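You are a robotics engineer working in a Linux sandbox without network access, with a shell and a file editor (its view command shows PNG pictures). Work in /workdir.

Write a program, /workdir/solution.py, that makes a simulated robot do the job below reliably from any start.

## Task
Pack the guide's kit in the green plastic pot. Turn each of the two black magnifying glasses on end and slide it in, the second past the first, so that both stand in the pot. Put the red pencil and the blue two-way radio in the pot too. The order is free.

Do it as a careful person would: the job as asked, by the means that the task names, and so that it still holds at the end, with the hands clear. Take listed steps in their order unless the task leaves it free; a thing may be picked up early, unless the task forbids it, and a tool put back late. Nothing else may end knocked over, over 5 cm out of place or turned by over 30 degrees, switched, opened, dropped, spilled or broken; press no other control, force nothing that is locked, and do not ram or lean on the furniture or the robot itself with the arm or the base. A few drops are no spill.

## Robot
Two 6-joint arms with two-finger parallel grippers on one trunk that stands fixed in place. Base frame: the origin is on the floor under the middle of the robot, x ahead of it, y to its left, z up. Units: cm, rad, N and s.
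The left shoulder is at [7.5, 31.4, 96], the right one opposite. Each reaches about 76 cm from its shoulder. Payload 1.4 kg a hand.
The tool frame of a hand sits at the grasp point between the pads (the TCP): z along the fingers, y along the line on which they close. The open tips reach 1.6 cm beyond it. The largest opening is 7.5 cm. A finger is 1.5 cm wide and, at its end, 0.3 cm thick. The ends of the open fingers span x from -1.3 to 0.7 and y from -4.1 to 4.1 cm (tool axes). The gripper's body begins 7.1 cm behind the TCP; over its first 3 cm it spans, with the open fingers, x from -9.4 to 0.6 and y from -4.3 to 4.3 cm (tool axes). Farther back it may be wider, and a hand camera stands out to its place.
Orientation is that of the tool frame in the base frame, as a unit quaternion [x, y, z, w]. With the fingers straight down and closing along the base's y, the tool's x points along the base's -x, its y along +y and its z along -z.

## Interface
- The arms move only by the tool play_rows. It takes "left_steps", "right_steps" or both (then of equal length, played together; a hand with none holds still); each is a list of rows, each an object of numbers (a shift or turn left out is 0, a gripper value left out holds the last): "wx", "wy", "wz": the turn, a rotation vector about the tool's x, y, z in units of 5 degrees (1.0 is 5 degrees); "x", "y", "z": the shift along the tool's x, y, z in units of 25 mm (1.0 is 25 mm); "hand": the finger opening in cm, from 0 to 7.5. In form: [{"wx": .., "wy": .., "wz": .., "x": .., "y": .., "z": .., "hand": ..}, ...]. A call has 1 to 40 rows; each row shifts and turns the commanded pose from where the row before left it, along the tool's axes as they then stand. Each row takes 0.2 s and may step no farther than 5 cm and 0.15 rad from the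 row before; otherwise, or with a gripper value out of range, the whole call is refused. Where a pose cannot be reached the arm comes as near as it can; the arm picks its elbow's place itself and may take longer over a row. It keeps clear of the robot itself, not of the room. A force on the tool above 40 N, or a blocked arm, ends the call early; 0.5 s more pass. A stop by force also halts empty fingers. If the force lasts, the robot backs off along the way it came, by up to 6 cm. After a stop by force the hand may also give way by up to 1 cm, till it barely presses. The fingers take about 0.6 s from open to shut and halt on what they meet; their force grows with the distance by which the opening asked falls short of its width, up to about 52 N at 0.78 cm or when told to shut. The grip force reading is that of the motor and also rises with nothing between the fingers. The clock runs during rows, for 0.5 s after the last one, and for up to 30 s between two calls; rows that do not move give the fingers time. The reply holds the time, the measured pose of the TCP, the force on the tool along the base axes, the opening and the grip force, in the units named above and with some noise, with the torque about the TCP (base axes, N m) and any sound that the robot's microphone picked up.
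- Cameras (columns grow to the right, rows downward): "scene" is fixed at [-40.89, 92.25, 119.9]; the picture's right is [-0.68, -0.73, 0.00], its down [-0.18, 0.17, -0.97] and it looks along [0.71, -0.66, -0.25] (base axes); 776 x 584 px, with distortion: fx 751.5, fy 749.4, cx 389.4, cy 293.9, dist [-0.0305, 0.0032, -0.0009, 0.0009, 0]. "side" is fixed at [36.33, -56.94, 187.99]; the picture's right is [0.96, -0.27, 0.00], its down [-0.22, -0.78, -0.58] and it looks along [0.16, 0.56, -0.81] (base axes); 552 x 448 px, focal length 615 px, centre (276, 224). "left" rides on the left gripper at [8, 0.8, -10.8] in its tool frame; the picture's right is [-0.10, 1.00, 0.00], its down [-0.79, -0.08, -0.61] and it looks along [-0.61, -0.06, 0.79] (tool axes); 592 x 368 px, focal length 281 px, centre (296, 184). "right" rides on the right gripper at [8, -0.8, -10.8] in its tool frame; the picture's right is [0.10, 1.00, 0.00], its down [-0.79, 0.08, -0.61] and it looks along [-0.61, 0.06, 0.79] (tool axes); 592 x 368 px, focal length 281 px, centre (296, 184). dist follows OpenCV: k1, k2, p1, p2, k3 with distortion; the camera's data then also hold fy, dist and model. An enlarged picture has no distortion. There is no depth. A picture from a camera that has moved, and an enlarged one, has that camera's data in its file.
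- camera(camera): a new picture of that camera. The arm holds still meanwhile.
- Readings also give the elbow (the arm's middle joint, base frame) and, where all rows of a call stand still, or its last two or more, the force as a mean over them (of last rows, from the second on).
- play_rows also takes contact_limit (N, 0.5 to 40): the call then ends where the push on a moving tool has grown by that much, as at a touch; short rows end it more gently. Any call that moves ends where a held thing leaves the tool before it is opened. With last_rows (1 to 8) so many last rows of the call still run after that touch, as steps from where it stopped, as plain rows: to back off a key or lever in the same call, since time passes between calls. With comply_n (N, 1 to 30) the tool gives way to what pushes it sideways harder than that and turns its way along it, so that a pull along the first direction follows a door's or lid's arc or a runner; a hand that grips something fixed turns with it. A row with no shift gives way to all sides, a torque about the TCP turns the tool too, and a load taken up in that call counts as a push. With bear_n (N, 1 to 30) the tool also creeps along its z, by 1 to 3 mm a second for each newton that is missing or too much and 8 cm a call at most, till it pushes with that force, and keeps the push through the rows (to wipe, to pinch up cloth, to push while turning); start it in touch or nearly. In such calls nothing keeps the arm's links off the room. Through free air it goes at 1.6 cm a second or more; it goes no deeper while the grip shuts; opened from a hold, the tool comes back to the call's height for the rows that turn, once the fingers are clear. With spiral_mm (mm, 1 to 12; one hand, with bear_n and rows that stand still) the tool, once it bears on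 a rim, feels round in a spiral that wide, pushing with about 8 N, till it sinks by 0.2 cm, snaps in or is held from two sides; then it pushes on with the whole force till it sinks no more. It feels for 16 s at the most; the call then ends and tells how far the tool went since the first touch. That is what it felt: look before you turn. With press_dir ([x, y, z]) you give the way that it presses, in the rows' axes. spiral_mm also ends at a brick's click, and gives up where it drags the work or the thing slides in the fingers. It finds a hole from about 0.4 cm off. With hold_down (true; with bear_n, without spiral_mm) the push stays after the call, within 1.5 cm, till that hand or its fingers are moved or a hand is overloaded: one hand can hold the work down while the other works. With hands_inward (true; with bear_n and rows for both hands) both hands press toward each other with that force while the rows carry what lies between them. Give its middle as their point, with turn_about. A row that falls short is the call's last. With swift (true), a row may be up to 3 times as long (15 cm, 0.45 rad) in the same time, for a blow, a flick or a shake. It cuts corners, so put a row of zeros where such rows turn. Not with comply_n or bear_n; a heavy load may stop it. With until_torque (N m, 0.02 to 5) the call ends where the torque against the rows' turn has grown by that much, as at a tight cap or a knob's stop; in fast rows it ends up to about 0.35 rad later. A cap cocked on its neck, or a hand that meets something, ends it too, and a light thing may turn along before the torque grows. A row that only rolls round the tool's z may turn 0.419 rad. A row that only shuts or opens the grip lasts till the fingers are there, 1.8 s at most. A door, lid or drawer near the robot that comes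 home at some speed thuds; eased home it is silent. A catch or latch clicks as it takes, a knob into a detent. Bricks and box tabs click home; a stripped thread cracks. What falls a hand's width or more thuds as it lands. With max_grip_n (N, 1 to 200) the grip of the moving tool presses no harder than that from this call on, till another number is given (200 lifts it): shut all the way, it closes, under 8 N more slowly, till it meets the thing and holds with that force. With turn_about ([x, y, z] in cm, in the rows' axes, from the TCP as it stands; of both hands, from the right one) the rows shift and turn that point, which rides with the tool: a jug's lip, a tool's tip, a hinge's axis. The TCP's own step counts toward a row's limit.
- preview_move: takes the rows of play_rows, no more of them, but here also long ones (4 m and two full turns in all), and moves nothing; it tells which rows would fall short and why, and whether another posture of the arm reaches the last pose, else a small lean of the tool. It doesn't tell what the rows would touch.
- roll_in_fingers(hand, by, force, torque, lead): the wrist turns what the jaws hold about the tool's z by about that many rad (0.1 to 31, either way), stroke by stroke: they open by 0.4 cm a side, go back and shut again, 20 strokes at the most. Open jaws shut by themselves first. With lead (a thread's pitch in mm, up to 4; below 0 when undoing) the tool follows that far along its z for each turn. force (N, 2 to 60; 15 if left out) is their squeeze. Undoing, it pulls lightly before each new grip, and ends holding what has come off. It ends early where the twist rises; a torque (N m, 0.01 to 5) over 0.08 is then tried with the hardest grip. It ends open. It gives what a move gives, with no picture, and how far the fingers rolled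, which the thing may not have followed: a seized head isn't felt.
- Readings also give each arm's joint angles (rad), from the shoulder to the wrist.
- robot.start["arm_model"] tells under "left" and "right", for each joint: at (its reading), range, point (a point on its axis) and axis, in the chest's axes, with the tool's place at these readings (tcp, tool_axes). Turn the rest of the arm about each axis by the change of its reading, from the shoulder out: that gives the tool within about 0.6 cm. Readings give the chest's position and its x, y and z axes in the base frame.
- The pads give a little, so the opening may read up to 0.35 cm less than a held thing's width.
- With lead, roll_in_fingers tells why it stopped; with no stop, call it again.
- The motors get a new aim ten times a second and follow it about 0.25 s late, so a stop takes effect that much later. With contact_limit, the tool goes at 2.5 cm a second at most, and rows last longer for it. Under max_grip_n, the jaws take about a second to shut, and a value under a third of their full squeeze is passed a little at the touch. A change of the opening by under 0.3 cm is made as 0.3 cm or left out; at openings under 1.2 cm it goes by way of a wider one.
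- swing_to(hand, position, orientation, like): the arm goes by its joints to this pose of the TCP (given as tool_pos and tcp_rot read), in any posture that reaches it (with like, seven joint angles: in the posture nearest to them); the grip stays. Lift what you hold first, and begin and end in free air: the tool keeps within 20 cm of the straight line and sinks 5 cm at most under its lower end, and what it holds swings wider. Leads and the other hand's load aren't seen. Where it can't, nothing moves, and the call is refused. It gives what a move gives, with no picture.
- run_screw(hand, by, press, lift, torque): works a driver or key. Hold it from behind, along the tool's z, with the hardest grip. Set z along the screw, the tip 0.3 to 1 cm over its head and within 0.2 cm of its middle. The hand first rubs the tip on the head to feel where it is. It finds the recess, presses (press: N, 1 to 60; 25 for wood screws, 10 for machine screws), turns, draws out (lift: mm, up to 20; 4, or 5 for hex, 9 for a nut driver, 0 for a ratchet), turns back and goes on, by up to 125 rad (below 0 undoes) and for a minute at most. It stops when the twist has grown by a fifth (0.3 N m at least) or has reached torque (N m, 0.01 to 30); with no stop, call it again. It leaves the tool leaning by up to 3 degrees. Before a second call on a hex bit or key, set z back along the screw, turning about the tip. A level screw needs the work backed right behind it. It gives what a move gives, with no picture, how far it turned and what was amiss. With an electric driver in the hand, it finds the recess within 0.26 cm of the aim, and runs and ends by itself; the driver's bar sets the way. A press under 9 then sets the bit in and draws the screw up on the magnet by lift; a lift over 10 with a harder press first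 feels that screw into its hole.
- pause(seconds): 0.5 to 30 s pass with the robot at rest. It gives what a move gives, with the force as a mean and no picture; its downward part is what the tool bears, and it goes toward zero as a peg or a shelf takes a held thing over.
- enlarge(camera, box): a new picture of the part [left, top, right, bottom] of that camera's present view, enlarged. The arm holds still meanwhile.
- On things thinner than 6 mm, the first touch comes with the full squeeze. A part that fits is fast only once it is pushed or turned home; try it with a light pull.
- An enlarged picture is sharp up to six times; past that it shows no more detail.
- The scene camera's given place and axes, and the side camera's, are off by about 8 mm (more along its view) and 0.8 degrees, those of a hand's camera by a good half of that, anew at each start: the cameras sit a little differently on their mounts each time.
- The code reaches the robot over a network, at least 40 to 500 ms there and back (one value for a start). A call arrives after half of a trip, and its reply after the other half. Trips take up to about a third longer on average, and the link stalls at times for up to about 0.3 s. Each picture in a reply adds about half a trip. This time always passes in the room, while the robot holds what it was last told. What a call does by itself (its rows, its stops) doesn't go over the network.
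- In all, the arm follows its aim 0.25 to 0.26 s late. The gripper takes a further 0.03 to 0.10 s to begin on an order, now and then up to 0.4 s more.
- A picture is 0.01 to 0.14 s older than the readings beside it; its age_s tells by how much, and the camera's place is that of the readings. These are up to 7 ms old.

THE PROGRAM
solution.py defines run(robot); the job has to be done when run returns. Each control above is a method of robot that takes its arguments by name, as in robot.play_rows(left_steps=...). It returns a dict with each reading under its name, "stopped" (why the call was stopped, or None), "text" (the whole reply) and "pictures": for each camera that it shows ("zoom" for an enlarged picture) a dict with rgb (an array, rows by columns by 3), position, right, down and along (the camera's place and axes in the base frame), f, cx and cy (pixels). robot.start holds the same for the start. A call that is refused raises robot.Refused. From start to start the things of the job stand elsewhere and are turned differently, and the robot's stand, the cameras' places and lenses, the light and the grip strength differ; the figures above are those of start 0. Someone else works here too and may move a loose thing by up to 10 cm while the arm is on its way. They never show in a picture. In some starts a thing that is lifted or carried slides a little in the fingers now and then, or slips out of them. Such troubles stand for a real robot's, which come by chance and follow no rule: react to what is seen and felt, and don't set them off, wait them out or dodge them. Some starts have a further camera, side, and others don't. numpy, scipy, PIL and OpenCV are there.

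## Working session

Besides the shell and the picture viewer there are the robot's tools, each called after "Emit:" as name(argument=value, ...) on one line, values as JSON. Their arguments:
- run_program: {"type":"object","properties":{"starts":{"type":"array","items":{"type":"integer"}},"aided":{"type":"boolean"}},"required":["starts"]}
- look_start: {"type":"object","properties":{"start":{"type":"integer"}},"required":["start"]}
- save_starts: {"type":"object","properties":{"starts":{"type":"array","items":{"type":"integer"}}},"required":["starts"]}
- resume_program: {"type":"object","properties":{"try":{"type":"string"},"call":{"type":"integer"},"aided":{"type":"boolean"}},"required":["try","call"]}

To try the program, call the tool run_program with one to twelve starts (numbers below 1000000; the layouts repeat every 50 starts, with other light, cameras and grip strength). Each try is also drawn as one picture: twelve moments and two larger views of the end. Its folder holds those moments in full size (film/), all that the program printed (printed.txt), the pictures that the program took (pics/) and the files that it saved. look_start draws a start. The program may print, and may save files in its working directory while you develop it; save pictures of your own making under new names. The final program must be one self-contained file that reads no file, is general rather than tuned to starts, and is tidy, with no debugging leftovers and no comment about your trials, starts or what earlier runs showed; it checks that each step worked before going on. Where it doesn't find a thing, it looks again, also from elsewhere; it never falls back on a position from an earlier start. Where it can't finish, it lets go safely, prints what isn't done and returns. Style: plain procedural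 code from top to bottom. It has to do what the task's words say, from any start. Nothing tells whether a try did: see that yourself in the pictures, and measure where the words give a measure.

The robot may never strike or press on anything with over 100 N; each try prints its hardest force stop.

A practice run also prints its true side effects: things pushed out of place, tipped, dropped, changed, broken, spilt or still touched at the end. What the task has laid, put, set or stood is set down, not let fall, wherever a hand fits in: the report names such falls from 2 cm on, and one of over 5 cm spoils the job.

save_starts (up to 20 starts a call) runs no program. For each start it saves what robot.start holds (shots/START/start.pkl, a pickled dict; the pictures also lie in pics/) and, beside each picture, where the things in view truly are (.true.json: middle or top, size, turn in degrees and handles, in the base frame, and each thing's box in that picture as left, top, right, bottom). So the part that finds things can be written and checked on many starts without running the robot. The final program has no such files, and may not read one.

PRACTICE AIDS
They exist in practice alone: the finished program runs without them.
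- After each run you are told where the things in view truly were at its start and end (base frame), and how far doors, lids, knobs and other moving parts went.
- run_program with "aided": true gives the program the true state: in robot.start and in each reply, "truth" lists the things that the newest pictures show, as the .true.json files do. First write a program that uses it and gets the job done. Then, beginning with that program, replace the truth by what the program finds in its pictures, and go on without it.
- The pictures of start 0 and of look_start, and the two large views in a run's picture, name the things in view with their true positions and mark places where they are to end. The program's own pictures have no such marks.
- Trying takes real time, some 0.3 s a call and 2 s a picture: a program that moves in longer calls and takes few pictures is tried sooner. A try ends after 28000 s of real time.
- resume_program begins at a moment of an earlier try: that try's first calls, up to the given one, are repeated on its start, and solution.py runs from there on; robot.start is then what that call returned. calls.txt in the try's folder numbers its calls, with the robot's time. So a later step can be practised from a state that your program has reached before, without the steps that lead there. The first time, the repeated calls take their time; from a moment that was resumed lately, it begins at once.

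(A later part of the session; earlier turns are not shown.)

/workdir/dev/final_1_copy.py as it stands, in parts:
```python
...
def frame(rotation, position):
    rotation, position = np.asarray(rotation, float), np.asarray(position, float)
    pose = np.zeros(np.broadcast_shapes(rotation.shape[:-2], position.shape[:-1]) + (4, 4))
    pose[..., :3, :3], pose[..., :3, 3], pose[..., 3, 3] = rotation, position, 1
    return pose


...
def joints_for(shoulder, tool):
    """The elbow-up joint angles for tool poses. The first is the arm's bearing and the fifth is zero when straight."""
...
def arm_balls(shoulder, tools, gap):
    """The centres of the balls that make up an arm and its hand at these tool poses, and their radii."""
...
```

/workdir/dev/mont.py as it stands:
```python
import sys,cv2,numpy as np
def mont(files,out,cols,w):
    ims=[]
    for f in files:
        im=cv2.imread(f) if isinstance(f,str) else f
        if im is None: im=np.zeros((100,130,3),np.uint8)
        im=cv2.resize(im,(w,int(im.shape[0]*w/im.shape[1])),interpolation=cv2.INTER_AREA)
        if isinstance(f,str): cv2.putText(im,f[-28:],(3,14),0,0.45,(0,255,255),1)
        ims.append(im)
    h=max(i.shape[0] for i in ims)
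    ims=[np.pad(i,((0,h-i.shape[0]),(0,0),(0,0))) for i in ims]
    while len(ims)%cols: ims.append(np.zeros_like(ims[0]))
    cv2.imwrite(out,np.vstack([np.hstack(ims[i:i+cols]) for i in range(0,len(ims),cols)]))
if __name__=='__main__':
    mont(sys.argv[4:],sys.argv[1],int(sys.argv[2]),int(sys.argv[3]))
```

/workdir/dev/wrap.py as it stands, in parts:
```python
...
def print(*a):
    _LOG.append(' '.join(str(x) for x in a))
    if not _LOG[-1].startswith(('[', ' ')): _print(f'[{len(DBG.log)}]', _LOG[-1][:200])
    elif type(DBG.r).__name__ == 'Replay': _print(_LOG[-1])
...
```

```bash
cd /workdir && cat src/d_plan.py
```

```text
# ---------------------------------------------------------------- clearance and paths

MOST_SAG, MOST_SLIDE = 40 * DEG, 1.5


def pointing(bearing, dip):
    """A tool orientation: the fingers point along the bearing, dip below the level, and close on a level line."""
    return turn(Z, bearing) @ turn(Y, np.pi / 2 + np.asarray(dip))


def hand_balls(gap):
    balls = [beads([-2, 0, -12.1], [6.5, 0, -12.1], 0.8, 5), [[8.8, 0, -12.1, 1.9]],
             beads([-4.3, 0, -10], [-4.3, 0, -18], 3.1, 4)]
    balls += [beads([-1.0, y, -7.4], [-7.2, y, -7.4], 1.9, 3) for y in (-2.7, 0, 2.7)]
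    for z, back, inner, outer in FINGER_CUTS:
        radius = max((outer - inner) / 2, 0.2)
        for y in (gap + inner + outer) / 2 * np.array([-1, 1]):
            balls.append(beads([0.7 - radius, y, z], [back + radius, y, z], radius, int((0.7 - back) / 1.6) + 2))
    return np.vstack(balls)


def arm_balls(shoulder, tools, gap):
    """The centres of the balls that make up an arm and its hand at these tool poses, and their radii."""
    _, fore, link, _ = link_frames(shoulder, joints_for(shoulder, tools))
    groups = [(tools, hand_balls(gap)), (fore, beads(0 * Z, FOREARM * Z, 4.0, 6)),
              (link, np.array([[0, 0, 2.5, 3.6], [-3.5, 0, 7.4, 3.3], [-6.3, 0, 7.4, 3.3]]))]
    return (np.concatenate([place(pose, balls[:, :3]) for pose, balls in groups], -2),
            np.concatenate([balls[:, 3] for _, balls in groups]))


def obstacles(world, *without):
    """What has to be kept clear of: balls, with a search tree over their centres."""
    groups = [np.c_[world.room.points, np.full(len(world.room.points), 1.0)]]
    standing = [t for t in world.things if t.pose is not None and t.state != 'held']
    groups += [balls_of(t) for t in standing if not any(t is other for other in without)]
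    return [ball_tree(np.vstack(groups))]


def ball_tree(balls):
    return cKDTree(balls[:, :3]), np.r_[balls[:, 3], 0]


def arm_obstacle(world, hand, tools, margin):
    """The whole arm at these tool poses, as obstacles for the other one."""
    shoulder, tools = world.shoulder[hand], np.asarray(tools)
    centres, radii = arm_balls(shoulder, tools, opening(world, hand))
    upper = place(link_frames(shoulder, joints_for(shoulder, tools))[0], np.linspace(-8 * Z, UPPER_ARM * Z, 8))
    sizes = np.r_[np.maximum(radii, 1.5), np.full(8, 5.5)] + margin
    return [ball_tree(np.c_[np.concatenate([centres, upper], 1).reshape(-1, 3), np.tile(sizes, len(tools))])]


def gaps(world, around, centres, radii):
    """For each ball, the room between it and the obstacles, the wall and the robot's own stand."""
    room = np.minimum(world.room.wall - centres[..., 0], np.maximum(centres[..., 0] - 14, centres[..., 2] - 93))
    for tree, sizes in around:
        distance, nearest = tree.query(centres, distance_upper_bound=10)
        room = np.minimum(room, distance - sizes[nearest])
    return room - radii


def clearance(world, around, hand, tools, gap):
    """The least room round the arm at each tool pose, allowing for the doubt in the tool's orientation."""
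    centres, radii = arm_balls(world.shoulder[hand], tools, gap)
    lever = np.linalg.norm(centres - tools[..., None, :3, 3], axis=-1)
    above = np.where(lever > 5.5, centres[..., 2] - radii - COUNTER_Z, np.inf)
    return (np.minimum(gaps(world, around, centres, radii), above) - 0.04 * np.minimum(lever, 20)).min(-1)


def swing_to_hang(tools, grips):
    """The angles by which a thing, held with these grips, would swing round the fingers till it hangs straight."""
    axis, up = grips[..., 2, :3], tools[..., 2, :3]
    return np.arctan2(np.cross(up, axis)[..., 1], (up * axis * [1, 0, 1]).sum(-1))


def path_clearance(world, around, hand, path):
    """The room at each pose: in a first row round arm and load, in a second round a load that has sagged."""
    load, room = held_by(world, hand), clearance(world, around, hand, path, opening(world, hand))
    if load is None:
        return room[None]
    sag = np.clip(swing_to_hang(path, inverse(load.in_hand)), -MOST_SAG, MOST_SAG)
    poses = np.array([path, shift(-MOST_SLIDE * Z) @ path @ turn(Y, -sag)]) @ load.in_hand
    centres = place(poses, load.shape.balls[:, :3])
    firm, sagged = gaps(world, around, centres, load.shape.balls[:, 3]).min(-1)
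    above = (centres[0, ..., 2] - load.shape.balls[:, 3]).min(-1) - COUNTER_Z
    return np.array([np.minimum(room, np.minimum(firm, above) - 1), sagged + 1])


def risk(world, around, hand, tools, gap):
    """For each sequence of tool poses, a cost that grows near the joints' ends, obstacles and what failed before."""
    slack = joint_room(joints_for(world.shoulder[hand], tools)).min(-1)
    room = np.full(slack.shape, -1.0)
    usable = slack > 0.08
    if usable.any():
        room[usable] = clearance(world, around, hand, tools[usable], gap).min(-1)
    cost = 0.1 / np.clip(slack, 0.05, 0.35) + 0.5 / np.clip(room, 0.15, 2.0) + 12 * np.maximum(0.15 - room, 0)
    for failed in world.failures[hand]:
        cost += np.exp(-(((tools[..., 0, :3, :] - failed[:3]) * [4, 4, 4, 0.4]) ** 2).sum((-1, -2)))
    return np.where(room > -0.7, cost, np.inf)


def other_hand(hand):
    return HANDS[hand == 'left']


def held_by(world, hand):
    return next((thing for thing in in_state(world, 'held') if thing.hand == hand), None)


def plan_path(world, hand, goal, around):
    """A clear path of tool poses to the goal, as low and direct as may be, with the load kept over the counter."""
    shoulder, load, start = world.shoulder[hand], held_by(world, hand), tool_pose(world, hand)
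    ends = np.array([start, goal])
    first, last = joints_for(shoulder, ends)
    share = np.linspace(0, 1, 33)[:, None]
    timings = np.array([share, ramp(share, 0, 0.65), ramp(share, 0.35, 1)])
    turns = link_frames(shoulder, first + (last - first) * timings)[3]
    turns[:, 0], turns[:, -1] = start, goal
    up, back, side, timing = combinations([0, 3, 6, 10, 15, 21], [0, 4, 9, 16], [0, -8, 8], [0, 1, 2])
    out = unit((start[:3, 3] + goal[:3, 3] - 2 * shoulder) * [1, 1, 0])
    detour = up[:, None] * Z - back[:, None] * out + side[:, None] * np.cross(Z, out)
    line = start[:3, 3] + (goal[:3, 3] - start[:3, 3]) * ramp(share, 0.08, 0.92)
    paths = frame(turns[timing, :, :3, :3], line + detour[:, None] * ramp(np.abs(share - 0.5), 0.5, 0.25))
    joints = joints_for(shoulder, paths @ inverse(world.error[hand]))
    cost = up + 0.7 * back + 0.6 * np.abs(side) + (timing > 0)
    if load is not None:
        middles = place(paths @ load.in_hand, load.shape.balls[:, :3].mean(0, keepdims=True))[:, :, 0]
        cost = cost + 3 * np.maximum(world.room.front + 7 - middles[..., 0].min(1), 0)
    smooth = np.abs(np.diff(joints, axis=1)).max((1, 2)) < 0.45
    usable = smooth & (joint_room(joints).min(1) > min(0.8 * joint_room(joints[0, [0, -1]]).min() - 0.005, 0.08))
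    best, best_lack = None, np.inf
    for path in paths[usable][np.argsort(cost[usable])]:
        room = path_clearance(world, around, hand, path)
        wanted = np.minimum(np.minimum(room[:, :1] + 10 * share.T, room[:, -1:] + 10 * share[::-1].T) - 0.3, 3.0)
        lack = (np.maximum(wanted - room, 0).max(1) * [1, 0.3][:len(room)]).sum()
        if lack == 0:
            return path
        if lack < best_lack and (room > np.minimum(wanted, 0.3) - 0.3)[0].all():
            best, best_lack = path, lack
    return best
```

View /workdir/runs/025_start1833/pics/090_zoom.png

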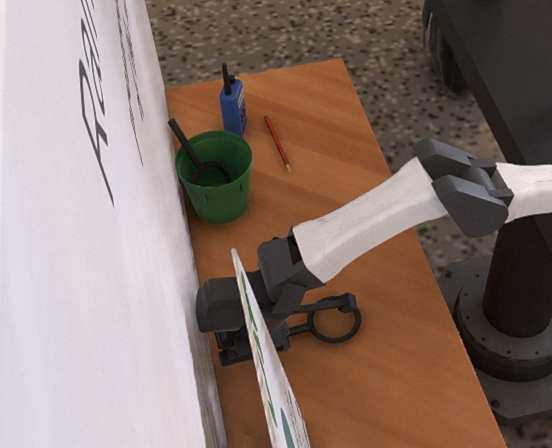

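```bash
cd /workdir && grep -n "def map_room" -A75 src/c_world.py; grep -rn "leant" runs/0*/printed.txt | cut -c1-200 | head -20; grep -rn "blocked" runs/0*/printed.txt | cut -c1-200 | head
```

```text
341:def map_room(world, views):
342-    """Maps the bare counter, the wall behind it, and what else stands there, from the hands' pictures.
343-
344-    What hides a large patch of the counter is taken to be tall and to reach back to the wall.
345-    """
346-    xs, ys = np.arange(20.0, 100), np.arange(-65.0, 85)
347-    cells = box(xs, ys, [COUNTER_Z]).reshape(len(xs), len(ys), 3)
348-    seen, wood = np.zeros((2,) + cells.shape[:2])
349-    found = [thing for thing in world.things if thing.pose is not None]
350-    for view in views:
351-        block(view, [place(thing.pose, cloud) for thing in found for _, cloud in thing.shape.parts], 0.8)
352-        pixels, depth = project(view, cells)
353-        shown = visible(view, pixels, depth) & (lookup(view.blocked, pixels) == np.inf)
354-        seen += shown
355-        wood += shown & (lookup(view.maps['wood'], pixels) > 0.5)
356-    bare, other = (seen > 0) & (wood >= 0.4 * seen), (seen > 0) & (wood < 0.4 * seen)
357-    work = (bare.sum(0) > 12) & (np.abs(ys) < 45)
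358-    back = np.flatnonzero(bare[:, work].sum(1) > 0.4 * np.maximum((seen > 0)[:, work].sum(1), 10))[-1]
359-    front = max(back - int(COUNTER_DEPTH) + 1, 0)
360-    end = np.flatnonzero(bare[front:back].sum(0) > 12)[0]
361-    counter = np.zeros_like(bare)
362-    counter[front + 1:back + 1, end + 1:] = True
363-    other[back - 1:] = other[:front + 2] = other[:, :end + 4] = False
364-    other = cv2.morphologyEx(other.astype(np.uint8), cv2.MORPH_OPEN, np.ones((3, 3), np.uint8))
365-    _, patch, sizes, _ = cv2.connectedComponentsWithStats(other)
366-    large = other * (sizes[patch, cv2.CC_STAT_AREA] > 120)
367-    tall = cv2.dilate(np.maximum.accumulate(large), np.ones((3, 7), np.uint8))
368-    shell = (tall > cv2.erode(tall, np.ones((3, 3), np.uint8))) & counter
369-    points = [cells[shell] + z * Z for z in np.arange(0, 48, 1.5)] + [cells[other > tall] + z * Z for z in (1, 2.5, 4)]
370-    free = counter * (1 - (tall | other))
371-    wall = max([xs[back] + 0.8] + [(balls_of(thing) @ [1, 0, 0, 1]).max() + 0.5 for thing in found])
372-    world.room = SimpleNamespace(wall=wall, front=xs[front], points=np.vstack(points), corner=cells[0, 0, :2],
373-                                 inset=cv2.distanceTransform(free, cv2.DIST_L2, 3))
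374-
375-
376-def inset(world, points):
377-    """How far within the free part of the counter these points lie, seen from above."""
378-    return lookup(world.room.inset, (points[..., :2] - world.room.corner)[..., ::-1])
runs/025_start1833/printed.txt:19:the left forearm leant on something, up to 21 N
runs/025_start1833/printed.txt:43:the left forearm leant on something, up to 6 N
runs/013_start15/printed.txt:1:[77] Setback: stopped in row 1 (left hand): the arm was blocked; the commanded pose is now the measured one
runs/024_start1833/printed.txt:1:Setback: stopped in row 3 (left hand): the arm was blocked; the commanded pose is now the measured one
runs/025_start1833/printed.txt:23:stopped in row 3 (left hand): the arm was blocked; the commanded pose is now the measured one
```

```bash
cd /workdir && cat dev/lib.py | head -90; sed -n 1,140p src/a_base.py
```

```text
import sys,pickle,json,glob,time
exec(''.join(open(f).read() for f in sorted(glob.glob('/workdir/src/*.py'))),globals())
_mv=make_view
def make_view(p,*a):
    v=_mv(p,*a); v.rgb=p['rgb'] if p.get('dist') is None else cv2.undistort(p['rgb'],np.array([[p['f'],0,p['cx']],[0,p.get('fy',p['f']),p['cy']],[0,0,1]]),np.array(p['dist'],float)); return v
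sys.path.insert(0,'/workdir/dev')
from mont import mont
np.set_printoptions(precision=2,suppress=True,linewidth=170)
KIND={'coloured pencil':'pencil','magnifying glass':'glass','plastic plant pot':'pot','two-way radio':'radio'}
CENTRE={'pencil':[0,0,6.275],'glass':[0,0,9.15],'pot':[0,0,6],'radio':[0,0,9.25]}
def truth_of(s):
    th={}
    for f in glob.glob(f'/workdir/shots/{s}/pics/*.true.json'):
        for t in json.load(open(f))['things']: th[(t['name'],tuple(t['centre']))]=t
    return list(th.values())
def draw(view,items):
    im=view.rgb[:,:,::-1].copy()
    b=view.blocked; view.blocked=np.full_like(b,np.inf)
    for kind,pose in items:
        if pose is None: continue
        for q in project(view,place(pose,outline(view,SHAPES[kind].parts,pose)[0]))[0]: cv2.circle(im,tuple(np.round(q).astype(int)),0,(0,255,255),1)
    view.blocked=b
    return im
class Done(Exception): pass
def load_run(d):
    log=pickle.load(open(d+'/calls.pkl','rb'))
    files={}
    for f in sorted(glob.glob(d+'/pics/*.png'),key=lambda f:int(f.split('/')[-1].split('_')[0])):
        files.setdefault(f.split('/')[-1][:-4].split('_')[1],[]).append(f)
    where={}
    for i,(n,k,o) in enumerate(log):
        if not isinstance(o,str):
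            for c in o['pictures']: where[i,c]=files[c].pop(0)
    def get(i):
        o=log[i][2]
        if isinstance(o,str): return o
        o=dict(o); o['pictures']={c:{**p,'rgb':cv2.imread(where[i,c])[:,:,::-1].copy()} for c,p in o['pictures'].items()}
        return o
    get.where=where
    return log,get
class Replay:
    class Refused(Exception): pass
    def __init__(s,d,upto=10**9): s.log,s.get=load_run(d); s.start=s.get(0); s.i=0; s.upto=upto
    def __getattr__(s,n):
        def f(**k):
            s.i+=1
            if s.i>=len(s.log) or s.i>s.upto: raise Done('end')
            if s.log[s.i][0]!=n: raise Done(f'diverged at {s.i}: {n} vs {s.log[s.i][0]}')
            o=s.get(s.i)
            if isinstance(o,str): raise s.Refused(o)
            return o
        return f

def world_at(d,n,kind='look'):
    """the saved world just before the look that ends at call n (or the advance that begins at n), with a replay robot"""
    states,room=pickle.load(open(d+'/states.pkl','rb'))
    i,tag,b=[x for x in states if x[1][0]==kind and x[0]<=n-(kind=='look')][-1]
    w=pickle.loads(b); w.room=room
    if not hasattr(w,'failures'): w.failures={h:[] for h in HANDS}
    for t in w.things: t.shape=SHAPES[t.kind]; t.tried=getattr(t,'tried',[])
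    w.robot=Replay(d); w.robot.i=i-1
    return w,tag
"""Pack two magnifying glasses, a two-way radio and a pencil into the green pot.

The robot finds the things by fitting their outlines to all of its cameras' pictures at once, which also tells where
its hands truly are. It takes each thing up, with a change of grip on the counter where one is needed, lines it up over
the pot while the other hand's camera watches, and slides it down. After a setback it looks again and plans anew.

Lengths are in cm and angles in rad. A pose is a 4 x 4 matrix in the base frame. A thing's own frame has its origin at
the end that goes down into the pot, z along the thing, x across its broad side and y through its thin side.
"""
from contextlib import suppress
from types import SimpleNamespace

import cv2
import numpy as np
from scipy.ndimage import map_coordinates
from scipy.spatial import cKDTree
from scipy.spatial.transform import Rotation

HANDS = ('left', 'right')
DEG = np.pi / 180
X, Y, Z = np.eye(3)
COUNTER_Z, COUNTER_DEPTH = 70.0, 35.0
POT_HEIGHT, POT_RADIUS, POT_FLOOR = 12.0, 6.5, 0.35

UPPER_ARM, FOREARM, WRIST_LINK, SHOULDER_OUT, ELBOW_OFFSET = 26.4, 25.23, 7.4, 2.0, 0.24
WRIST_IN_TOOL = np.array([-4.27, 0.0, -16.65])
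FINGER_CUTS = [(1.55, -0.4, 0.0, 0.18), (0.5, -1.14, 0.0, 0.37), (-0.8, -2.3, 0.05, 0.57), (-2.2, -3.57, 0.1, 1.07),
               (-3.6, -5.3, 0.2, 1.68), (-4.9, -7.5, 0.25, 2.25), (-6.2, -9.4, 0.25, 2.45)]
JOINT_LOW = np.array([-1.9, -1.5, 0.0, -1.536, -1.536, -2.06])
JOINT_HIGH = np.array([1.9, 2.06, 3.05, 1.536, 1.536, 2.06])


# ---------------------------------------------------------------- geometry

def unit(v):
    return v / np.maximum(np.linalg.norm(v, axis=-1, keepdims=True), 1e-9)


def frame(rotation, position):
    rotation, position = np.asarray(rotation, float), np.asarray(position, float)
    pose = np.zeros(np.broadcast_shapes(rotation.shape[:-2], position.shape[:-1]) + (4, 4))
    pose[..., :3, :3], pose[..., :3, 3], pose[..., 3, 3] = rotation, position, 1
    return pose


def shift(offset):
    return frame(np.eye(3), offset)


def spin(vector):
    vector = np.asarray(vector, float)
    rotation = Rotation.from_rotvec(vector.reshape(-1, 3)).as_matrix()
    return frame(rotation.reshape(vector.shape[:-1] + (3, 3)), np.zeros(3))


def turn(axis, angle):
    return spin(np.asarray(angle, float)[..., None] * axis)


def inverse(pose):
    back = np.swapaxes(pose[..., :3, :3], -1, -2)
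    return frame(back, -(back @ pose[..., :3, 3:])[..., 0])


def place(pose, points):
    return points @ np.swapaxes(pose[..., :3, :3], -1, -2) + pose[..., None, :3, 3]


def difference(pose, other):
    """The turn and the shift, along the base axes, that take other to pose."""
    return np.r_[Rotation.from_matrix(pose[:3, :3] @ other[:3, :3].T).as_rotvec(), pose[:3, 3] - other[:3, 3]]


def nudge(pose, change):
    return frame(spin(change[..., :3])[..., :3, :3] @ pose[..., :3, :3], pose[..., :3, 3] + change[..., 3:])


def combinations(*values):
    return [grid.ravel() for grid in np.meshgrid(*values, indexing='ij')]


def disc(radius, z, x=0.0, corners=12):
    angle = np.linspace(0, 2 * np.pi, corners, endpoint=False)
    return np.c_[x + radius * np.cos(angle), radius * np.sin(angle), np.full(corners, z)]


def lathe(profile, x=0.0, corners=12):
    return np.vstack([disc(radius, z, x, corners) for radius, z in profile])


def box(xs, ys, zs):
    return np.column_stack(combinations(xs, ys, zs))


def beads(start, end, radius, count):
    """A row of balls, each as x, y, z and radius."""
    return np.c_[np.linspace(start, end, count), np.full(count, radius)]


# ---------------------------------------------------------------- the things

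def glass_shape():
    """Convex parts for the outline, inner points for the search, balls for the clearance, and how it is held.

    Each thing is held by its rod: at one of the holds, best first, where it has this width; the fingers come at gap.
    """
    section = disc(0.5, 0, x=3.77, corners=8)
    stations = shift([0, 0, 4.3]) @ turn(Y, np.arange(21) * np.pi / 10)
    hoops = place(stations, section)
    parts = [('black', np.vstack(hoops[i:i + 2])) for i in range(20)]
    parts.append(('black', lathe([(0.63, 8.5), (0.63, 18.25)])))
    black = np.vstack([np.c_[hoops[:20].mean(1), np.full(20, 0.55)], beads(9.2 * Z, 17.8 * Z, 0.62, 11)])
    lens = np.c_[box([-2, 0, 2], [0], [2.3, 4.3, 6.3]), np.full(9, 0.55)]
    return SimpleNamespace(parts=parts, inner=[('black', black[:, :3])], balls=np.vstack([black, lens]), hub=4.3 * Z,
                           anchors=np.array([[0, 0, 15.0], [0, 0, 0.5]]), rests=[lying(0.58)],
                           holds=np.outer([15.0, 16.3, 12.0], Z), width=1.2, gap=3.2, toppling=1.0)


def pencil_shape():
    """The painted part alone; room is left for the point at either end."""
    return SimpleNamespace(parts=[('red', lathe([(0.44, 0), (0.44, 12.55)]))],
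                           inner=[('red', np.linspace(0.2 * Z, 12.35 * Z, 16))],
                           balls=beads(-1.0 * Z, 13.55 * Z, 0.45, 19), hub=6.3 * Z,
                           anchors=np.array([[0, 0, 3.0], [0, 0, 9.5]]), rests=[lying(0.4)],
                           holds=np.outer([11.5, 7.0], Z), width=0.8, gap=3.2, toppling=1.0)


def radio_shape():
    corner = lathe([(0.6 * np.cos(a), 0.6 * np.sin(a)) for a in np.linspace(-np.pi / 2, np.pi / 2, 5)], corners=8)
    body = (box([-2.25, 2.25], [-1.03, 1.03], [0.6, 10.7])[:, None] + corner).reshape(-1, 3)
    parts = [('blue', body), ('black', lathe([(0.68, 11.3), (0.38, 18.45)], x=1.5)),
             ('black', lathe([(0.63, 11.3), (0.63, 12.7)], x=-1.5))]
    inner = [('blue', box([-2.4, 2.4], [-1.2, 1.2], [0.5, 3.8, 7.3, 10.7])),
             ('black', np.linspace([1.5, 0, 12.5], [1.5, 0, 18], 6))]
    core = box([-2, -0.7, 0.7, 2], [-0.8, 0.8], np.linspace(0.9, 10.4, 8))
    balls = np.vstack([np.c_[core, np.full(len(core), 0.9)], beads([1.5, 0, 12], [1.5, 0, 18], 0.55, 8),
                       [[-1.5, 0, 12, 0.7]]])
    rests = [np.eye(4), lying(1.65), lying(1.65) @ turn(Z, np.pi), lying(2.85) @ turn(Z, np.pi / 2),
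             lying(2.85) @ turn(Z, -np.pi / 2)]
    return SimpleNamespace(parts=parts, inner=inner, balls=balls, hub=5.6 * Z,
```

```bash
cd /workdir && cat src/d_plan2.py; ls dev
```

```text
# ---------------------------------------------------------------- choosing grips and places

HOVER, HANG = 4.5, 18.0
TRANSFER_COST, AWKWARD_COST = 1.3, 8.0


def grips_for(shape, rest):
    """Tool poses in the thing's frame that take it as it rests, and a cost for each."""
    if upright(rest):
        hold, bearing, dip, flip = combinations(range(len(shape.holds)), np.arange(0, 360, 15) * DEG,
                                                np.arange(0, 91, 10) * DEG, [0, 1])
        cost = 0.3 * flip + 0.4 * np.abs(dip - 35 * DEG)
    else:
        hold, tilt, dip, flip = combinations(range(len(shape.holds)), np.arange(-24, 25, 6) * DEG,
                                             np.arange(-42, 43, 6) * DEG, [0, 1])
        bearing = np.arctan2(-rest[2, 1], -rest[2, 0]) + tilt
        cost = 7 * tilt ** 2 + 0.3 * dip ** 2
    grips = shift(shape.holds[hold]) @ pointing(bearing, dip) @ turn(Z, flip * np.pi)
    tools = rest @ grips
    tips = np.vstack(finger_parts(shape.width + 0.3))
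    spare = place(tools, tips)[..., 2].min(1) / np.maximum(-tools[:, 2, 2], 1e-3)
    grips = grips @ shift(np.minimum(spare, -0.2)[:, None] * Z)
    hand, (tree, sizes) = hand_balls(shape.gap), ball_tree(shape.balls)
    distance, nearest = tree.query(place(grips, hand[:, :3]))
    clear = (distance - sizes[nearest] - hand[:, 3]).min(1) > 0
    return grips[clear], (cost + 0.15 * hold)[clear]


def has_fallen(thing):
    """Whether it is the radio, lying, and to be taken by its antenna."""
    return thing.shape is SHAPES['radio'] and not upright(thing.rest)


def proper_rest(thing):
    return thing.shape.rests[0] if has_fallen(thing) else thing.rest


def hanging(grips, rest):
    """The grips once the thing, lifted from this rest, has swung round the fingers till it nearly hangs straight."""
    return grips @ turn(Y, 0.9 * swing_to_hang(rest @ grips, grips))


def standoff(tools):
    """The poses from which the open hand closes in on these, and to which it draws back."""
    return shift(1.0 * Z) @ tools @ shift(-HOVER * Z)


def ends_of(thing):
    """The frames that the thing may be given: the pencil may go in with either end first."""
    if thing.kind == 'pencil':
        return [thing.pose, thing.pose @ shift(2 * thing.shape.hub) @ turn(Y, np.pi)]
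    return [thing.pose]


def berths_for(world, thing):
    """The best ways into the pot and their costs. Each is the thing's poses, from the pot's foot, on its way down.

    The pot is filled along a lane that runs away from an arm, or the way that the glasses in it lean. The glasses
    stand across the lane and lean to its far end, and the radio stands at its near end. The pencil goes down along
    the wall, in a gap beside the radio. A way that has been tried in vain costs more.
    """
    pot = world.pot.pose[:3, 3]
    leans = [other.pose[:3, 2] if other.kind == 'glass' else pot - other.pose[:3, 3]
             for other in in_state(world, 'packed') if other.kind != 'pencil']
    ways = np.array([sum(leans)] if leans else [pot - world.shoulder[hand] for hand in HANDS])[:, :2]
    onward, floor, lean, strictness, rolls = 0.0, POT_FLOOR, 0.0, 10.0 if leans else 4.0, np.array([-90, 90]) * DEG
    if thing.kind == 'glass':
        entry, onward, lean = -1.2 if leans else 0.0, 1.05, 10 * DEG
    elif thing.kind == 'radio':
        entry = -2.15
    else:
        entry, onward, floor, strictness, rolls = -4.7, 0.8, 1.6, 1.0, np.arange(0, 360, 20) * DEG
    lane = np.arange(0, 360, 10) * DEG
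    stages = [(0, POT_HEIGHT + 3.5, 0), (0, POT_HEIGHT - 4, 0), (0.5, floor + 3.5, 0), (1, floor, 0), (1, floor, lean)]
    berths = turn(Z, lane)[:, None] @ [shift([entry + share * onward, 0, height]) @ turn(Y, angle)
                                       for share, height, angle in stages]
    centres = place(in_pot(world, berths[:, :-1] @ turn(Z, rolls[0])), thing.shape.balls[:, :3])
    room = gaps(world, obstacles(world, thing, world.pot), centres, thing.shape.balls[:, 3]).min(-1)
    squeeze = np.maximum((1.2 if thing.kind == 'pencil' else 0.5) - room, 0).sum(-1)
    askew = 1 - (unit(ways) @ [np.cos(lane), np.sin(lane)]).max(0)
    cost = np.minimum(strictness * askew, 2.0) + 0.7 * squeeze
    for spot in thing.tried:
        cost += 1.2 * np.exp(-((berths[:, 0, :2, 3] - spot) ** 2).sum(1) / 6)
    best = np.argsort(cost)[:10]
    berths = berths[best, None] @ turn(Z, rolls)[:, None]
    return berths.reshape(-1, len(stages), 4, 4), np.repeat(cost[best] - cost.min(), len(rolls))


def entry_costs(world, around, berths, grips, width):
    """For each hand, grip and berth: the risk of putting the thing in so and drawing back."""
    lowered = berths[None, :, -2] @ grips[:, None]
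    usable = (lowered[..., 2, 0] < 0.2) & (lowered[..., 2, 3] > POT_HEIGHT)
    grip, berth = np.nonzero(usable)
    tools = in_pot(world, berths[berth][:, [0, -2, -1]]) @ grips[grip][:, None]
    tools = np.concatenate([tools, standoff(tools[:, -1:])], 1)
    costs = np.full((2,) + usable.shape, np.inf)
    for i, hand in enumerate(HANDS):
        costs[i][usable] = risk(world, around, hand, tools, width + 1.2)
    return costs


def reach_costs(world, around, poses, grips, gap, lift=HOVER):
    """For each hand, pose of the thing and grip: the risk of taking it up or putting it down so."""
    tools = poses[:, None] @ grips
    tools = np.stack([tools, shift(lift * Z) @ tools, standoff(tools)], 2)
    return np.array([risk(world, around, hand, tools, gap) for hand in HANDS])


def free_spots(world, around, thing):
    """Poses in which the thing could be put down, well within the counter and away from all else."""
    shape, rest = thing.shape, proper_rest(thing)
    x, y, yaw = combinations(np.arange(world.room.front + 7, world.room.wall - 6, 5), np.arange(-32, 40, 6),
                             np.arange(0, 360, 30) * DEG)
    middle = place(rest, shape.balls[:, :3]).mean(0) * [1, 1, 0]
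    poses = shift(np.c_[x, y, np.full(len(x), COUNTER_Z)]) @ turn(Z, yaw) @ shift(-middle) @ rest
    centres = place(poses, shape.balls[:, :3])
    room = np.minimum(gaps(world, around, centres, shape.balls[:, 3]).min(1), inset(world, centres).min(1) - 1)
    cost = 2.5 / np.clip(room, 0.1, 6) + 0.01 * np.linalg.norm(centres.mean(1) - middle_of(thing), axis=1)
    best = np.argsort(cost)[:np.clip((room > 1.8).sum(), 10, 400)]
    return poses[best], cost[best]


def first_grips(world, around, thing):
    """The grips that the thing has or can be given now, what they are once it is lifted, and their cost by hand."""
    if thing.state == 'held':
        grips = inverse(thing.in_hand)[None]
        return grips, grips, np.array([[0 if hand == thing.hand else np.inf] for hand in HANDS])
    grips, cost = grips_for(thing.shape, thing.rest)
    lies, lift = settled(thing.shape, thing.pose, thing.rest), HANG if has_fallen(thing) else HOVER
    cost = cost + reach_costs(world, around, lies[None], grips, thing.shape.gap, lift)[:, 0]
    best = cheapest(cost, 200)
    return grips[best], hanging(grips[best], thing.rest) if has_fallen(thing) else grips[best], cost[:, best]


def cheapest(costs, count):
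    """The columns that are among the cheapest few in any row."""
    return np.unique(np.argsort(costs)[:, :count])


def onward_plan(world, thing):
    """The best hand and grip for the thing, or the ones that it has, and the best way on.

    That leads straight into the pot, or to a spot on the counter from which one or two more grips get it there.
    """
    shape, around = thing.shape, obstacles(world, thing)
    grips, carried, first = first_grips(world, around, thing)
    berths, berth_cost = berths_for(world, thing)
    total = first[..., None] + entry_costs(world, around, berths, carried, shape.width) + berth_cost
    h, g, b = np.unravel_index(total.argmin(), total.shape)
    plan = SimpleNamespace(cost=total[h, g, b], hand=HANDS[h], grip=grips[g], berth=berths[b], spot=None)
    if plan.cost < first.min() + TRANSFER_COST + 1.5:
        return plan
    later, taking = grips_for(shape, proper_rest(thing))
    entry = (entry_costs(world, around, berths, later, shape.width) + berth_cost).min(2)
    useful = cheapest(np.vstack([entry + taking, taking]), 16)
    spots, spot_cost = free_spots(world, around, thing)
    reach, onward = reach_costs(world, around, spots, later[useful], shape.gap), entry[:, useful]
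    for _ in range(2):
        worth = spot_cost + TRANSFER_COST + (reach + taking[useful] + onward[:, None]).min((0, 2))
        onward = np.minimum(onward, (reach + worth[:, None]).min(1))
    useful = cheapest(first, 14)
    total = first[:, None, useful] + reach_costs(world, around, spots, carried[useful], shape.gap) + worth[:, None]
    h, p, g = np.unravel_index(total.argmin(), total.shape)
    if total[h, p, g] < plan.cost:
        plan = SimpleNamespace(cost=total[h, p, g], hand=HANDS[h], grip=grips[useful[g]], berth=None, spot=spots[p])
    return plan


def plan_fetch(world, thing):
    """The best plan for a thing on the counter. The thing is given the frame and the shape that the plan is for.

    A fallen radio whose antenna is hard to get at is first taken by its body, to be laid down elsewhere.
    """
    thing.shape, plans = SHAPES[thing.kind], []
    for pose in ends_of(thing):
        thing.pose, thing.rest = pose, rest_of(thing.shape, pose)
        plans.append((onward_plan(world, thing), thing.pose, thing.rest))
    plan, thing.pose, thing.rest = min(plans, key=lambda entry: entry[0].cost)
    if has_fallen(thing) and plan.cost > AWKWARD_COST:
        thing.shape = radio_by_body(thing.rest)
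        grips, _, cost = first_grips(world, obstacles(world, thing), thing)
        h, g = np.unravel_index(cost.argmin(), cost.shape)
        plan = SimpleNamespace(cost=cost[h, g], hand=HANDS[h], grip=grips[g], berth=None, spot=None)
    return plan
a.png
b.png
build.py
c.png
calls.py
col.py
ed.py
final_1.py
final_1_copy.py
forces.py
full.py
grasps.py
hand.py
hand2.py
kin0.py
lag.py
lean.py
lib.py
lint.py
m1.png
m2.png
m_1833.png
m_1833b.png
m_survey.py
main_droop.py
main_lying.py
main_noside.py
main_resume.py
main_survey.py
mk_resume.py
mont.py
own.py
pr.sh
relook.py
room_0.pkl
room_1.pkl
room_12.pkl
room_15.pkl
room_16.pkl
room_17.pkl
room_25.pkl
room_27.pkl
room_30.pkl
room_39.pkl
room_44.pkl
room_47.pkl
shape.py
show.py
slips.py
summ.py
t1.py
t10.py
t11.py
t12.py
t13.py
t14.py
t15.py
t16.py
t17.py
t18.py
t19.py
t2.py
t20.py
t21.py
t22.py
t23.py
t24.py
t25.py
t26.py
t27.py
t28.py
t29.py
t3.py
t30.py
t31.py
t32.py
t4.py
t5.py
t6.py
t7.py
t8.py
t9.py
tr.py
wrap.py
```

```bash
cd /workdir && sed -n 140,230p src/a_base.py; cat dev/wrap.py; cat dev/lean.py; cat dev/t5.py; cat dev/t32.py; cat dev/ed.py
```

```text
    return SimpleNamespace(parts=parts, inner=inner, balls=balls, hub=5.6 * Z,
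                           anchors=np.array([[0, 0, 2.0], [0, 0, 6.0]]), rests=rests,
                           holds=np.outer([15.2, 16.6], Z) + 1.5 * X, width=1.0, gap=5.0, toppling=0.3)


def radio_by_body(rest):
    """The radio as a thing that is held by its body, as it lies on a broad or a narrow side."""
    shape = radio_shape()
    shape.holds, shape.width, shape.gap = np.outer([6.0, 3.5], Z), 5.7 if abs(rest[2, 1]) > 0.7 else 3.3, 7.5
    return shape


def pot_shape():
    parts = [('green', lathe([(4.45, 0), (4.68, 0.3), (6.0, 10.5)], corners=36)),
             ('green', lathe([(6.25, 10.45), (6.48, 11.85), (6.42, 12)], corners=36))]
    wall = lathe([(4.5 + 0.135 * z, z) for z in np.arange(0.5, 12, 1.1)], corners=36)
    return SimpleNamespace(parts=parts, inner=[('green', lathe([(4.3, 0.5), (5.1, 6), (6, 11.5)]))],
                           balls=np.c_[wall, np.full(len(wall), 0.45)], anchors=np.array([[0, 0, 3.0], [0, 0, 8.0]]),
                           hub=6 * Z, rests=[np.eye(4)])


def upright(rest):
    return rest[2, 2] > 0.7


def lying(height):
    """A thing on its broad side, its own z along the base's x."""
    return frame(np.array([Y, Z, X]).T, height * Z)


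SHAPES = {'pot': pot_shape(), 'glass': glass_shape(), 'radio': radio_shape(), 'pencil': pencil_shape()}


# ---------------------------------------------------------------- the arms

def joints_for(shoulder, tool):
    """The elbow-up joint angles for tool poses. The first is the arm's bearing and the fifth is zero when straight."""
    wrist = place(tool, WRIST_IN_TOOL[None])[..., 0, :] - shoulder
    bearing = np.arctan2(wrist[..., 1], wrist[..., 0])
    out = np.stack([np.cos(bearing), np.sin(bearing), 0 * bearing], -1)
    fingers, side = tool[..., :3, 2], tool[..., :3, 0]
    yaw = np.arcsin(np.clip((fingers * np.cross(Z, out)).sum(-1), -1, 1))
    dip = (np.arctan2((fingers * out).sum(-1), fingers[..., 2]) + 1) % (2 * np.pi) - 1
    reach = (wrist * out).sum(-1) - WRIST_LINK * np.sin(dip) - SHOULDER_OUT
    height = wrist[..., 2] - WRIST_LINK * np.cos(dip)
    stretch = (reach ** 2 + height ** 2 - UPPER_ARM ** 2 - FOREARM ** 2) / (2 * UPPER_ARM * FOREARM)
    bend = np.arccos(np.clip(stretch, -1, 0.955))
    lift = np.arctan2(reach, height) - np.arctan2(FOREARM * np.sin(bend), UPPER_ARM + FOREARM * np.cos(bend))
    hinge = np.cos(dip)[..., None] * out - np.sin(dip)[..., None] * Z
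    roll = np.arctan2((np.cross(hinge, side) * fingers).sum(-1), (hinge * side).sum(-1))
    return np.stack([bearing, lift, bend + ELBOW_OFFSET, dip - lift - bend - ELBOW_OFFSET, yaw, roll], -1)


def link_frames(shoulder, joints):
    """The frames of the upper arm, the forearm, the wrist link and the tool; each link runs along its z."""
    bearing, lift, elbow, pitch, yaw, roll = np.moveaxis(joints, -1, 0)
    upper = shift(shoulder) @ turn(Z, bearing) @ shift(SHOULDER_OUT * X) @ turn(Y, lift)
    fore = upper @ shift(UPPER_ARM * Z) @ turn(Y, elbow - ELBOW_OFFSET)
    link = fore @ shift(FOREARM * Z) @ turn(Y, pitch + ELBOW_OFFSET)
    tool = link @ shift(WRIST_LINK * Z) @ turn(X, -yaw) @ turn(Z, roll) @ shift(-WRIST_IN_TOOL)
    return upper, fore, link, tool


def within_reach(shoulder, tools):
    """The nearest poses that keep off the joints' ends."""
    return link_frames(shoulder, np.clip(joints_for(shoulder, tools), JOINT_LOW + 0.02, JOINT_HIGH - 0.02))[3]


def joint_room(joints):
    """The least angle left to a joint's end; each cm that the arm is short of full stretch counts as 0.08."""
    unstretched = (UPPER_ARM + FOREARM) * (1 - np.cos((joints[..., 2] - ELBOW_OFFSET) / 2))
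    return np.minimum(np.minimum(joints - JOINT_LOW, JOINT_HIGH - joints).min(-1), 0.08 * unstretched)


def finger_parts(gap):
    """The two fingers as convex slices in the tool frame, from the tips back."""
    cuts = [box([0.7, back], gap / 2 + np.array([inner, outer]), [z]) for z, back, inner, outer in FINGER_CUTS]
    return [np.vstack(cuts[i:i + 2]) * [1, side, 1] for i in range(len(cuts) - 1) for side in (-1, 1)]


def hand_parts(gap):
    rail = box([0.7, -8.6], [-4.4, 4.4], [-5.6, -8.9])
    motor = lathe([(3.0, -8.9), (3.0, -20)], x=-4.27)
    stalk = box([-2, 8], [-1.2, 1.2], [-11.4, -12.8])
    camera = box([7.2, 10.4], [-2.2, 2.2], [-10.4, -13.8])
    return finger_parts(gap) + [rail, motor, stalk, camera]


def link_parts():
    """Convex parts of the upper arm, the forearm and the wrist link in their frames."""
    return ([lathe([(4.5, -4), (4.5, 30)])], [lathe([(4.6, -4), (3.4, 28)], x=-0.5)],


# ---- dev wrapper
import pickle as _pk, time as _tm, traceback as _tb
_run = run
_print = print; _LOG = []
def print(*a):
    _LOG.append(' '.join(str(x) for x in a))
    if not _LOG[-1].startswith(('[', ' ')): _print(f'[{len(DBG.log)}]', _LOG[-1][:200])
    elif type(DBG.r).__name__ == 'Replay': _print(_LOG[-1])
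_KIND={'coloured pencil':'pencil','magnifying glass':'glass','plastic plant pot':'pot','two-way radio':'radio'}
_CENTRE={'pencil':[0,0,6.275],'glass':[0,0,9.15],'pot':[0,0,6],'radio':[0,0,9.25]}
def dev_plan(thing, p):
    if not np.isfinite(p.cost): print(f'[{len(DBG.log)}] PLAN', thing.name, thing.state, 'NONE'); return
    print(f'[{len(DBG.log)}] PLAN', thing.name, thing.state, p.hand, 'transfer %s' % (p.spot[:2, 3].round() if p.spot is not None else 'by body') if p.berth is None else 'insert at %s' % p.berth[0, :2, 3].round(1), 'cost %.1f dip %.0f s %.1f' % (p.cost, np.degrees(np.arcsin(-p.grip[2, 2])), p.grip[2, 3]))
def dev_look(world, views):
    tr = []
    for n, k, o in DBG.log[-len(views):]:
        if not isinstance(o, str) and o.get('truth'):
            t = o['truth']; tr += t.get('things', []) if isinstance(t, dict) else t
    out = f'[{len(DBG.log)}] look'; e0 = np.zeros(3)
    for t in world.things:
        if t.pose is None: out += f' {t.kind}:NONE'; continue
        if not t.sightings and t.state == 'counter': continue
        out += f" {t.kind[:3]}/{t.state[0]}:" + ''.join(s.view.name[:2] + str(min(int(s.quality * 10), 9)) for s in t.sightings)
        c = place(t.pose, np.array([_CENTRE[t.kind]]))[0]
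        es = [c - np.array(x['centre']) for x in tr if _KIND.get(x.get('name')) == t.kind]
        if es:
            e = min(es, key=np.linalg.norm)
            if t.kind == 'pot': e0 = e; out += str([(x['centre'][:2], x['yaw']) for x in tr if _KIND.get(x.get('name')) == 'pot'][0]).replace(' ', '')
            else: e = e - e0
            if t.state != 'counter' or np.abs(e).max() > 0.8: out += '(%.1f %.1f %.1f)' % tuple(e)
    out += ' err ' + ' '.join(str((difference(tool_pose(world, h), read_pose(world.now, h))[:3] / DEG).round().astype(int)) for h in HANDS)
    print(out)
    DBG.looks.append((len(DBG.log), [(v.name, v.body.pose @ v.mount, v.focal, v.centre) for v in views], [(t.kind, t.state, t.pose) for t in world.things]))
def dev_state(world, tag):
    import copy
    w = copy.copy(world); w.robot = None; w.now = {k: v for k, v in world.now.items() if k not in ('pictures', 'truth', 'arm_model')}
    w.fixed = {n: SimpleNamespace(**{**vars(f), 'picture': {**f.picture, 'rgb': np.zeros(f.picture['rgb'].shape[:2] + (0,))}}) for n, f in world.fixed.items()}
    w.things = [SimpleNamespace(**{**vars(t), 'shape': None, 'sightings': []}) for t in world.things]; w.pot = w.things[0]
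    if w.room is not None: DBG.room = w.room
    w.room = None
    DBG.states.append((len(DBG.log), tag, _pk.dumps(w)))
class _Rec:
    def __init__(s, r): s.r = r; s.Refused = r.Refused; s.start = r.start; s.log = [('start', {}, s._strip(r.start))]; s.looks = []; s.states = []; s.room = None
    def _strip(s, o): return {**o, 'pictures': {c: {k: v for k, v in p.items() if k != 'rgb'} for c, p in o['pictures'].items()}}
    def __getattr__(s, n):
        def f(**k):
            t0 = _tm.time()
            try: o = getattr(s.r, n)(**k)
            except s.Refused as e:
                s.log.append((n, k, str(e))); raise
            s.log.append((n, k, {**s._strip(o), 'real': _tm.time() - t0})); return o
        return f
def run(robot):
    global DBG
    np.set_printoptions(precision=1, suppress=True, linewidth=170)
    r = DBG = _Rec(robot); t = _tm.time(); c = _tm.process_time()
    try: _run(r)
    except Exception: _LOG.append(_tb.format_exc()); _print('CRASH', _tb.format_exc()[-500:])
    finally:
        if type(robot).__name__ != 'Replay':
            _pk.dump(r.log, open('calls.pkl', 'wb')); _pk.dump(r.looks, open('looks.pkl', 'wb')); _pk.dump((r.states, r.room), open('states.pkl', 'wb')); open('log.txt', 'w').write('\n'.join(_LOG) + '\n')
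        _print('real', round(_tm.time() - t), 'cpu', round(_tm.process_time() - c))
exec(open('/workdir/dev/lib.py').read())
# per run: pot drift by truth at each stage, and how the glasses lean relative to the lane when the radio's turn comes
for d in sys.argv[1:]:
    log=pickle.load(open(d+'/calls.pkl','rb')); states,room=pickle.load(open(d+'/states.pkl','rb'))
    def pot_at(n):
        for i in range(min(n,len(log)-1),-1,-1):
            o=log[i][2]
            if not isinstance(o,str):
                for t in o.get('truth') or []:
                    if t['name']=='plastic plant pot': return np.array(t['centre'][:2])
    out=d[-7:]; last=None; p0=pot_at(13)
    for n,tag,b in states+[(10**6,('advance','end'),states[-1][2])]:
        if tag[0]!='advance' or tag[1]==last: continue
        last=tag[1]; w=pickle.loads(b)
        if w.lane is None: continue
        out+=' | %.1f'%np.linalg.norm(pot_at(n-1)-p0)
        if last!='end':
            for t in w.things[1:3]:
                if t.state=='packed': out+=' %+4.0f/%2.0f'%((np.degrees(np.arctan2(t.pose[1,2],t.pose[0,2])-w.lane)+180)%360-180,np.degrees(np.arccos(t.pose[2,2])))
    print(out)
exec(open('/workdir/dev/lib.py').read())
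def true_world(s):
    st=pickle.load(open(f'shots/{s}/start.pkl','rb')); w=new_world(SimpleNamespace(start=st)); tr=truth_of(s)
    for h in HANDS: calibrate_mount(w,h,[st['pictures'][h]])
    views=[view_from(w,n,p) for n,p in st['pictures'].items()]
    locate(w,views,w.things); map_room(w,[v for v in views if v.name in HANDS])
    return w
def describe(p):
    if not np.isfinite(p.cost): return 'NONE'
    g=p.grip; dip=np.degrees(np.arcsin(-g[2,2])); 
    return f"{p.hand[0]}{'T' if p.berth is None else 'D'}{p.cost:.1f}/d{dip:.0f}"
for s in map(int,sys.argv[1:]):
    w=true_world(s); o=''; t0=time.time()
    if any(t.pose is None for t in w.things): print(s,'missing'); continue
    gl=[t for t in w.things if t.kind=='glass']; pl=[plan_fetch(w,t) for t in gl]
    order=[gl[i] for i in np.argsort([p.cost for p in pl])]+[w.things[4],w.things[3]]
    for t in order:
        for k in range(4):
            p=plan_fetch(w,t); o+=' '+describe(p)
            if not np.isfinite(p.cost): break
            if p.berth is None: t.pose=p.spot; continue
            if w.lane is None: w.lane=p.lane
            t.pose=shift(w.pot.pose[:3,3])@p.berth[-1]; t.state='packed'
            if t.kind=='glass': t.pose=shift(t.pose[:3,3])@turn(np.cross(Z,[np.cos(w.lane),np.sin(w.lane),0]),.2)@shift(-t.pose[:3,3])@t.pose
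            break
        o+=' |'
    print(s,w.pot.pose[:2,3].round(),w.room.wall,o,f'{time.time()-t0:.0f}s',flush=True)
from lib import *
out=[]
for d in sorted(glob.glob('/workdir/runs/01[47]_*')+glob.glob('/workdir/runs/02[2-9]_*')):
    log=pickle.load(open(d+'/calls.pkl','rb')); F=[]
    for i,(n,k,o) in enumerate(log):
        if n=='play_rows' and not isinstance(o,str) and 'bear_n' not in k:
            h='left' if 'left_steps' in k else 'right'
            if 'hand' not in k[h+'_steps'][0]: F.append(np.linalg.norm(o[h+'_ft_force']))
    out.append(max(F))
print(np.sort(out).round(0))
def sub(p,a,b,new):
    p='/workdir/'+p; s=open(p).read(); i=s.index(a); j=s.index(b,i); open(p,'w').write(s[:i]+new+s[j:])
def rep(p,a,b):
    p='/workdir/'+p; s=open(p).read(); assert s.count(a)==1,(p,a,s.count(a)); open(p,'w').write(s.replace(a,b))
```

```bash
cd /workdir && cat > dev/t33.py <<'E'
exec(open('/workdir/dev/lib.py').read())
tool=frame(Rotation.from_quat([-0.085, 0.973, -0.141, 0.162]).as_matrix(),[61.75, 28.83, 73.58])
sh=np.array([7.5,31.4,96])
c,r=arm_balls(sh,tool[None],3.2)
print(joints_for(sh,tool[None]))
o=np.argsort(-(c[0,:,0]+r))
for i in o[:12]: print(i,len(r),c[0,i],r[i],c[0,i,0]+r[i])
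print(json.load(open('/workdir/shots/33/pics/'+sorted(__import__('os').listdir('/workdir/shots/33/pics'))[2])) if 0 else '')
E
python3 dev/t33.py; ls shots/33/pics; python3 -c "
import json,glob
for f in glob.glob('/workdir/shots/33/pics/*scene.true.json'): print(json.dumps(json.load(open(f)))[:3000])"
```

```text
[[ 0.05  1.19  0.98  0.62 -0.27 -0.17]]
91 92 [66.01 34.12 92.08] 3.3 69.3065790440046
74 92 [67.74 29.32 82.52] 1.1 68.84461202564997
12 92 [66.28 29.62 83.21] 1.9 68.18127462930428
82 92 [67.04 34.9  80.73] 1.1 68.13828442553037
15 92 [65.96 32.18 82.39] 1.9 67.85803996484279
73 92 [66.69 29.08 82.19] 1.1 67.79157894383486
18 92 [65.63 34.73 81.58] 1.9 67.53480530038128
59 92 [66.49 28.72 80.78] 1.0 67.49407301823156
81 92 [65.99 34.66 80.41] 1.1 67.08525134371527
66 92 [65.81 34.11 79.06] 1.0 66.8116887265906
72 92 [65.64 28.85 81.86] 1.1 66.73854586201975
90 92 [63.38 33.99 91.13] 3.3 66.67547599281272

000_left.json
000_left.png
000_left.true.json
000_right.json
000_right.png
000_right.true.json
000_scene.json
000_scene.png
000_scene.true.json
000_side.json
000_side.png
000_side.true.json
{"time_s": 0.0, "things": [{"name": "magnifying glass", "centre": [55.3, 27.3, 70.6], "size": [18.3, 8.6, 1.2], "yaw": 5.0, "tilt": 0, "foot_top_z": [70.0, 71.2], "box": [332, 320, 421, 349]}, {"name": "plastic plant pot", "centre": [64.7, -1.0, 76.0], "size": [13.0, 13.0, 12.0], "yaw": 157.0, "tilt": 0, "foot_top_z": [70.0, 82.0], "box": [461, 309, 543, 405]}, {"name": "magnifying glass", "centre": [43.5, 10.3, 70.6], "size": [18.3, 8.6, 1.2], "yaw": -90.0, "tilt": 0, "foot_top_z": [70.0, 71.2], "box": [317, 357, 376, 411]}, {"name": "coloured pencil", "centre": [52.8, -13.9, 70.4], "size": [1.0, 14.0, 0.8], "yaw": 8.0, "tilt": 0, "foot_top_z": [70.0, 70.8], "box": [438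, 417, 506, 472]}, {"name": "two-way radio", "centre": [59.8, -18.3, 79.2], "size": [5.8, 3.4, 18.5], "yaw": -111.0, "tilt": 0, "foot_top_z": [70.0, 88.5], "box": [516, 327, 552, 462]}, {"name": "computer mouse", "centre": [45.2, 57.3, 71.9], "size": [6.3, 11.2, 3.8], "yaw": -60.0, "tilt": 0, "foot_top_z": [70.0, 73.8], "box": [261, 271, 305, 296]}, {"name": "award certificate stand", "centre": [61.0, 57.3, 92.0], "size": [30.0, 11.0, 44.1], "yaw": -88.0, "tilt": 0, "foot_top_z": [70.0, 114.1], "box": [307, 75, 398, 307]}]}
```

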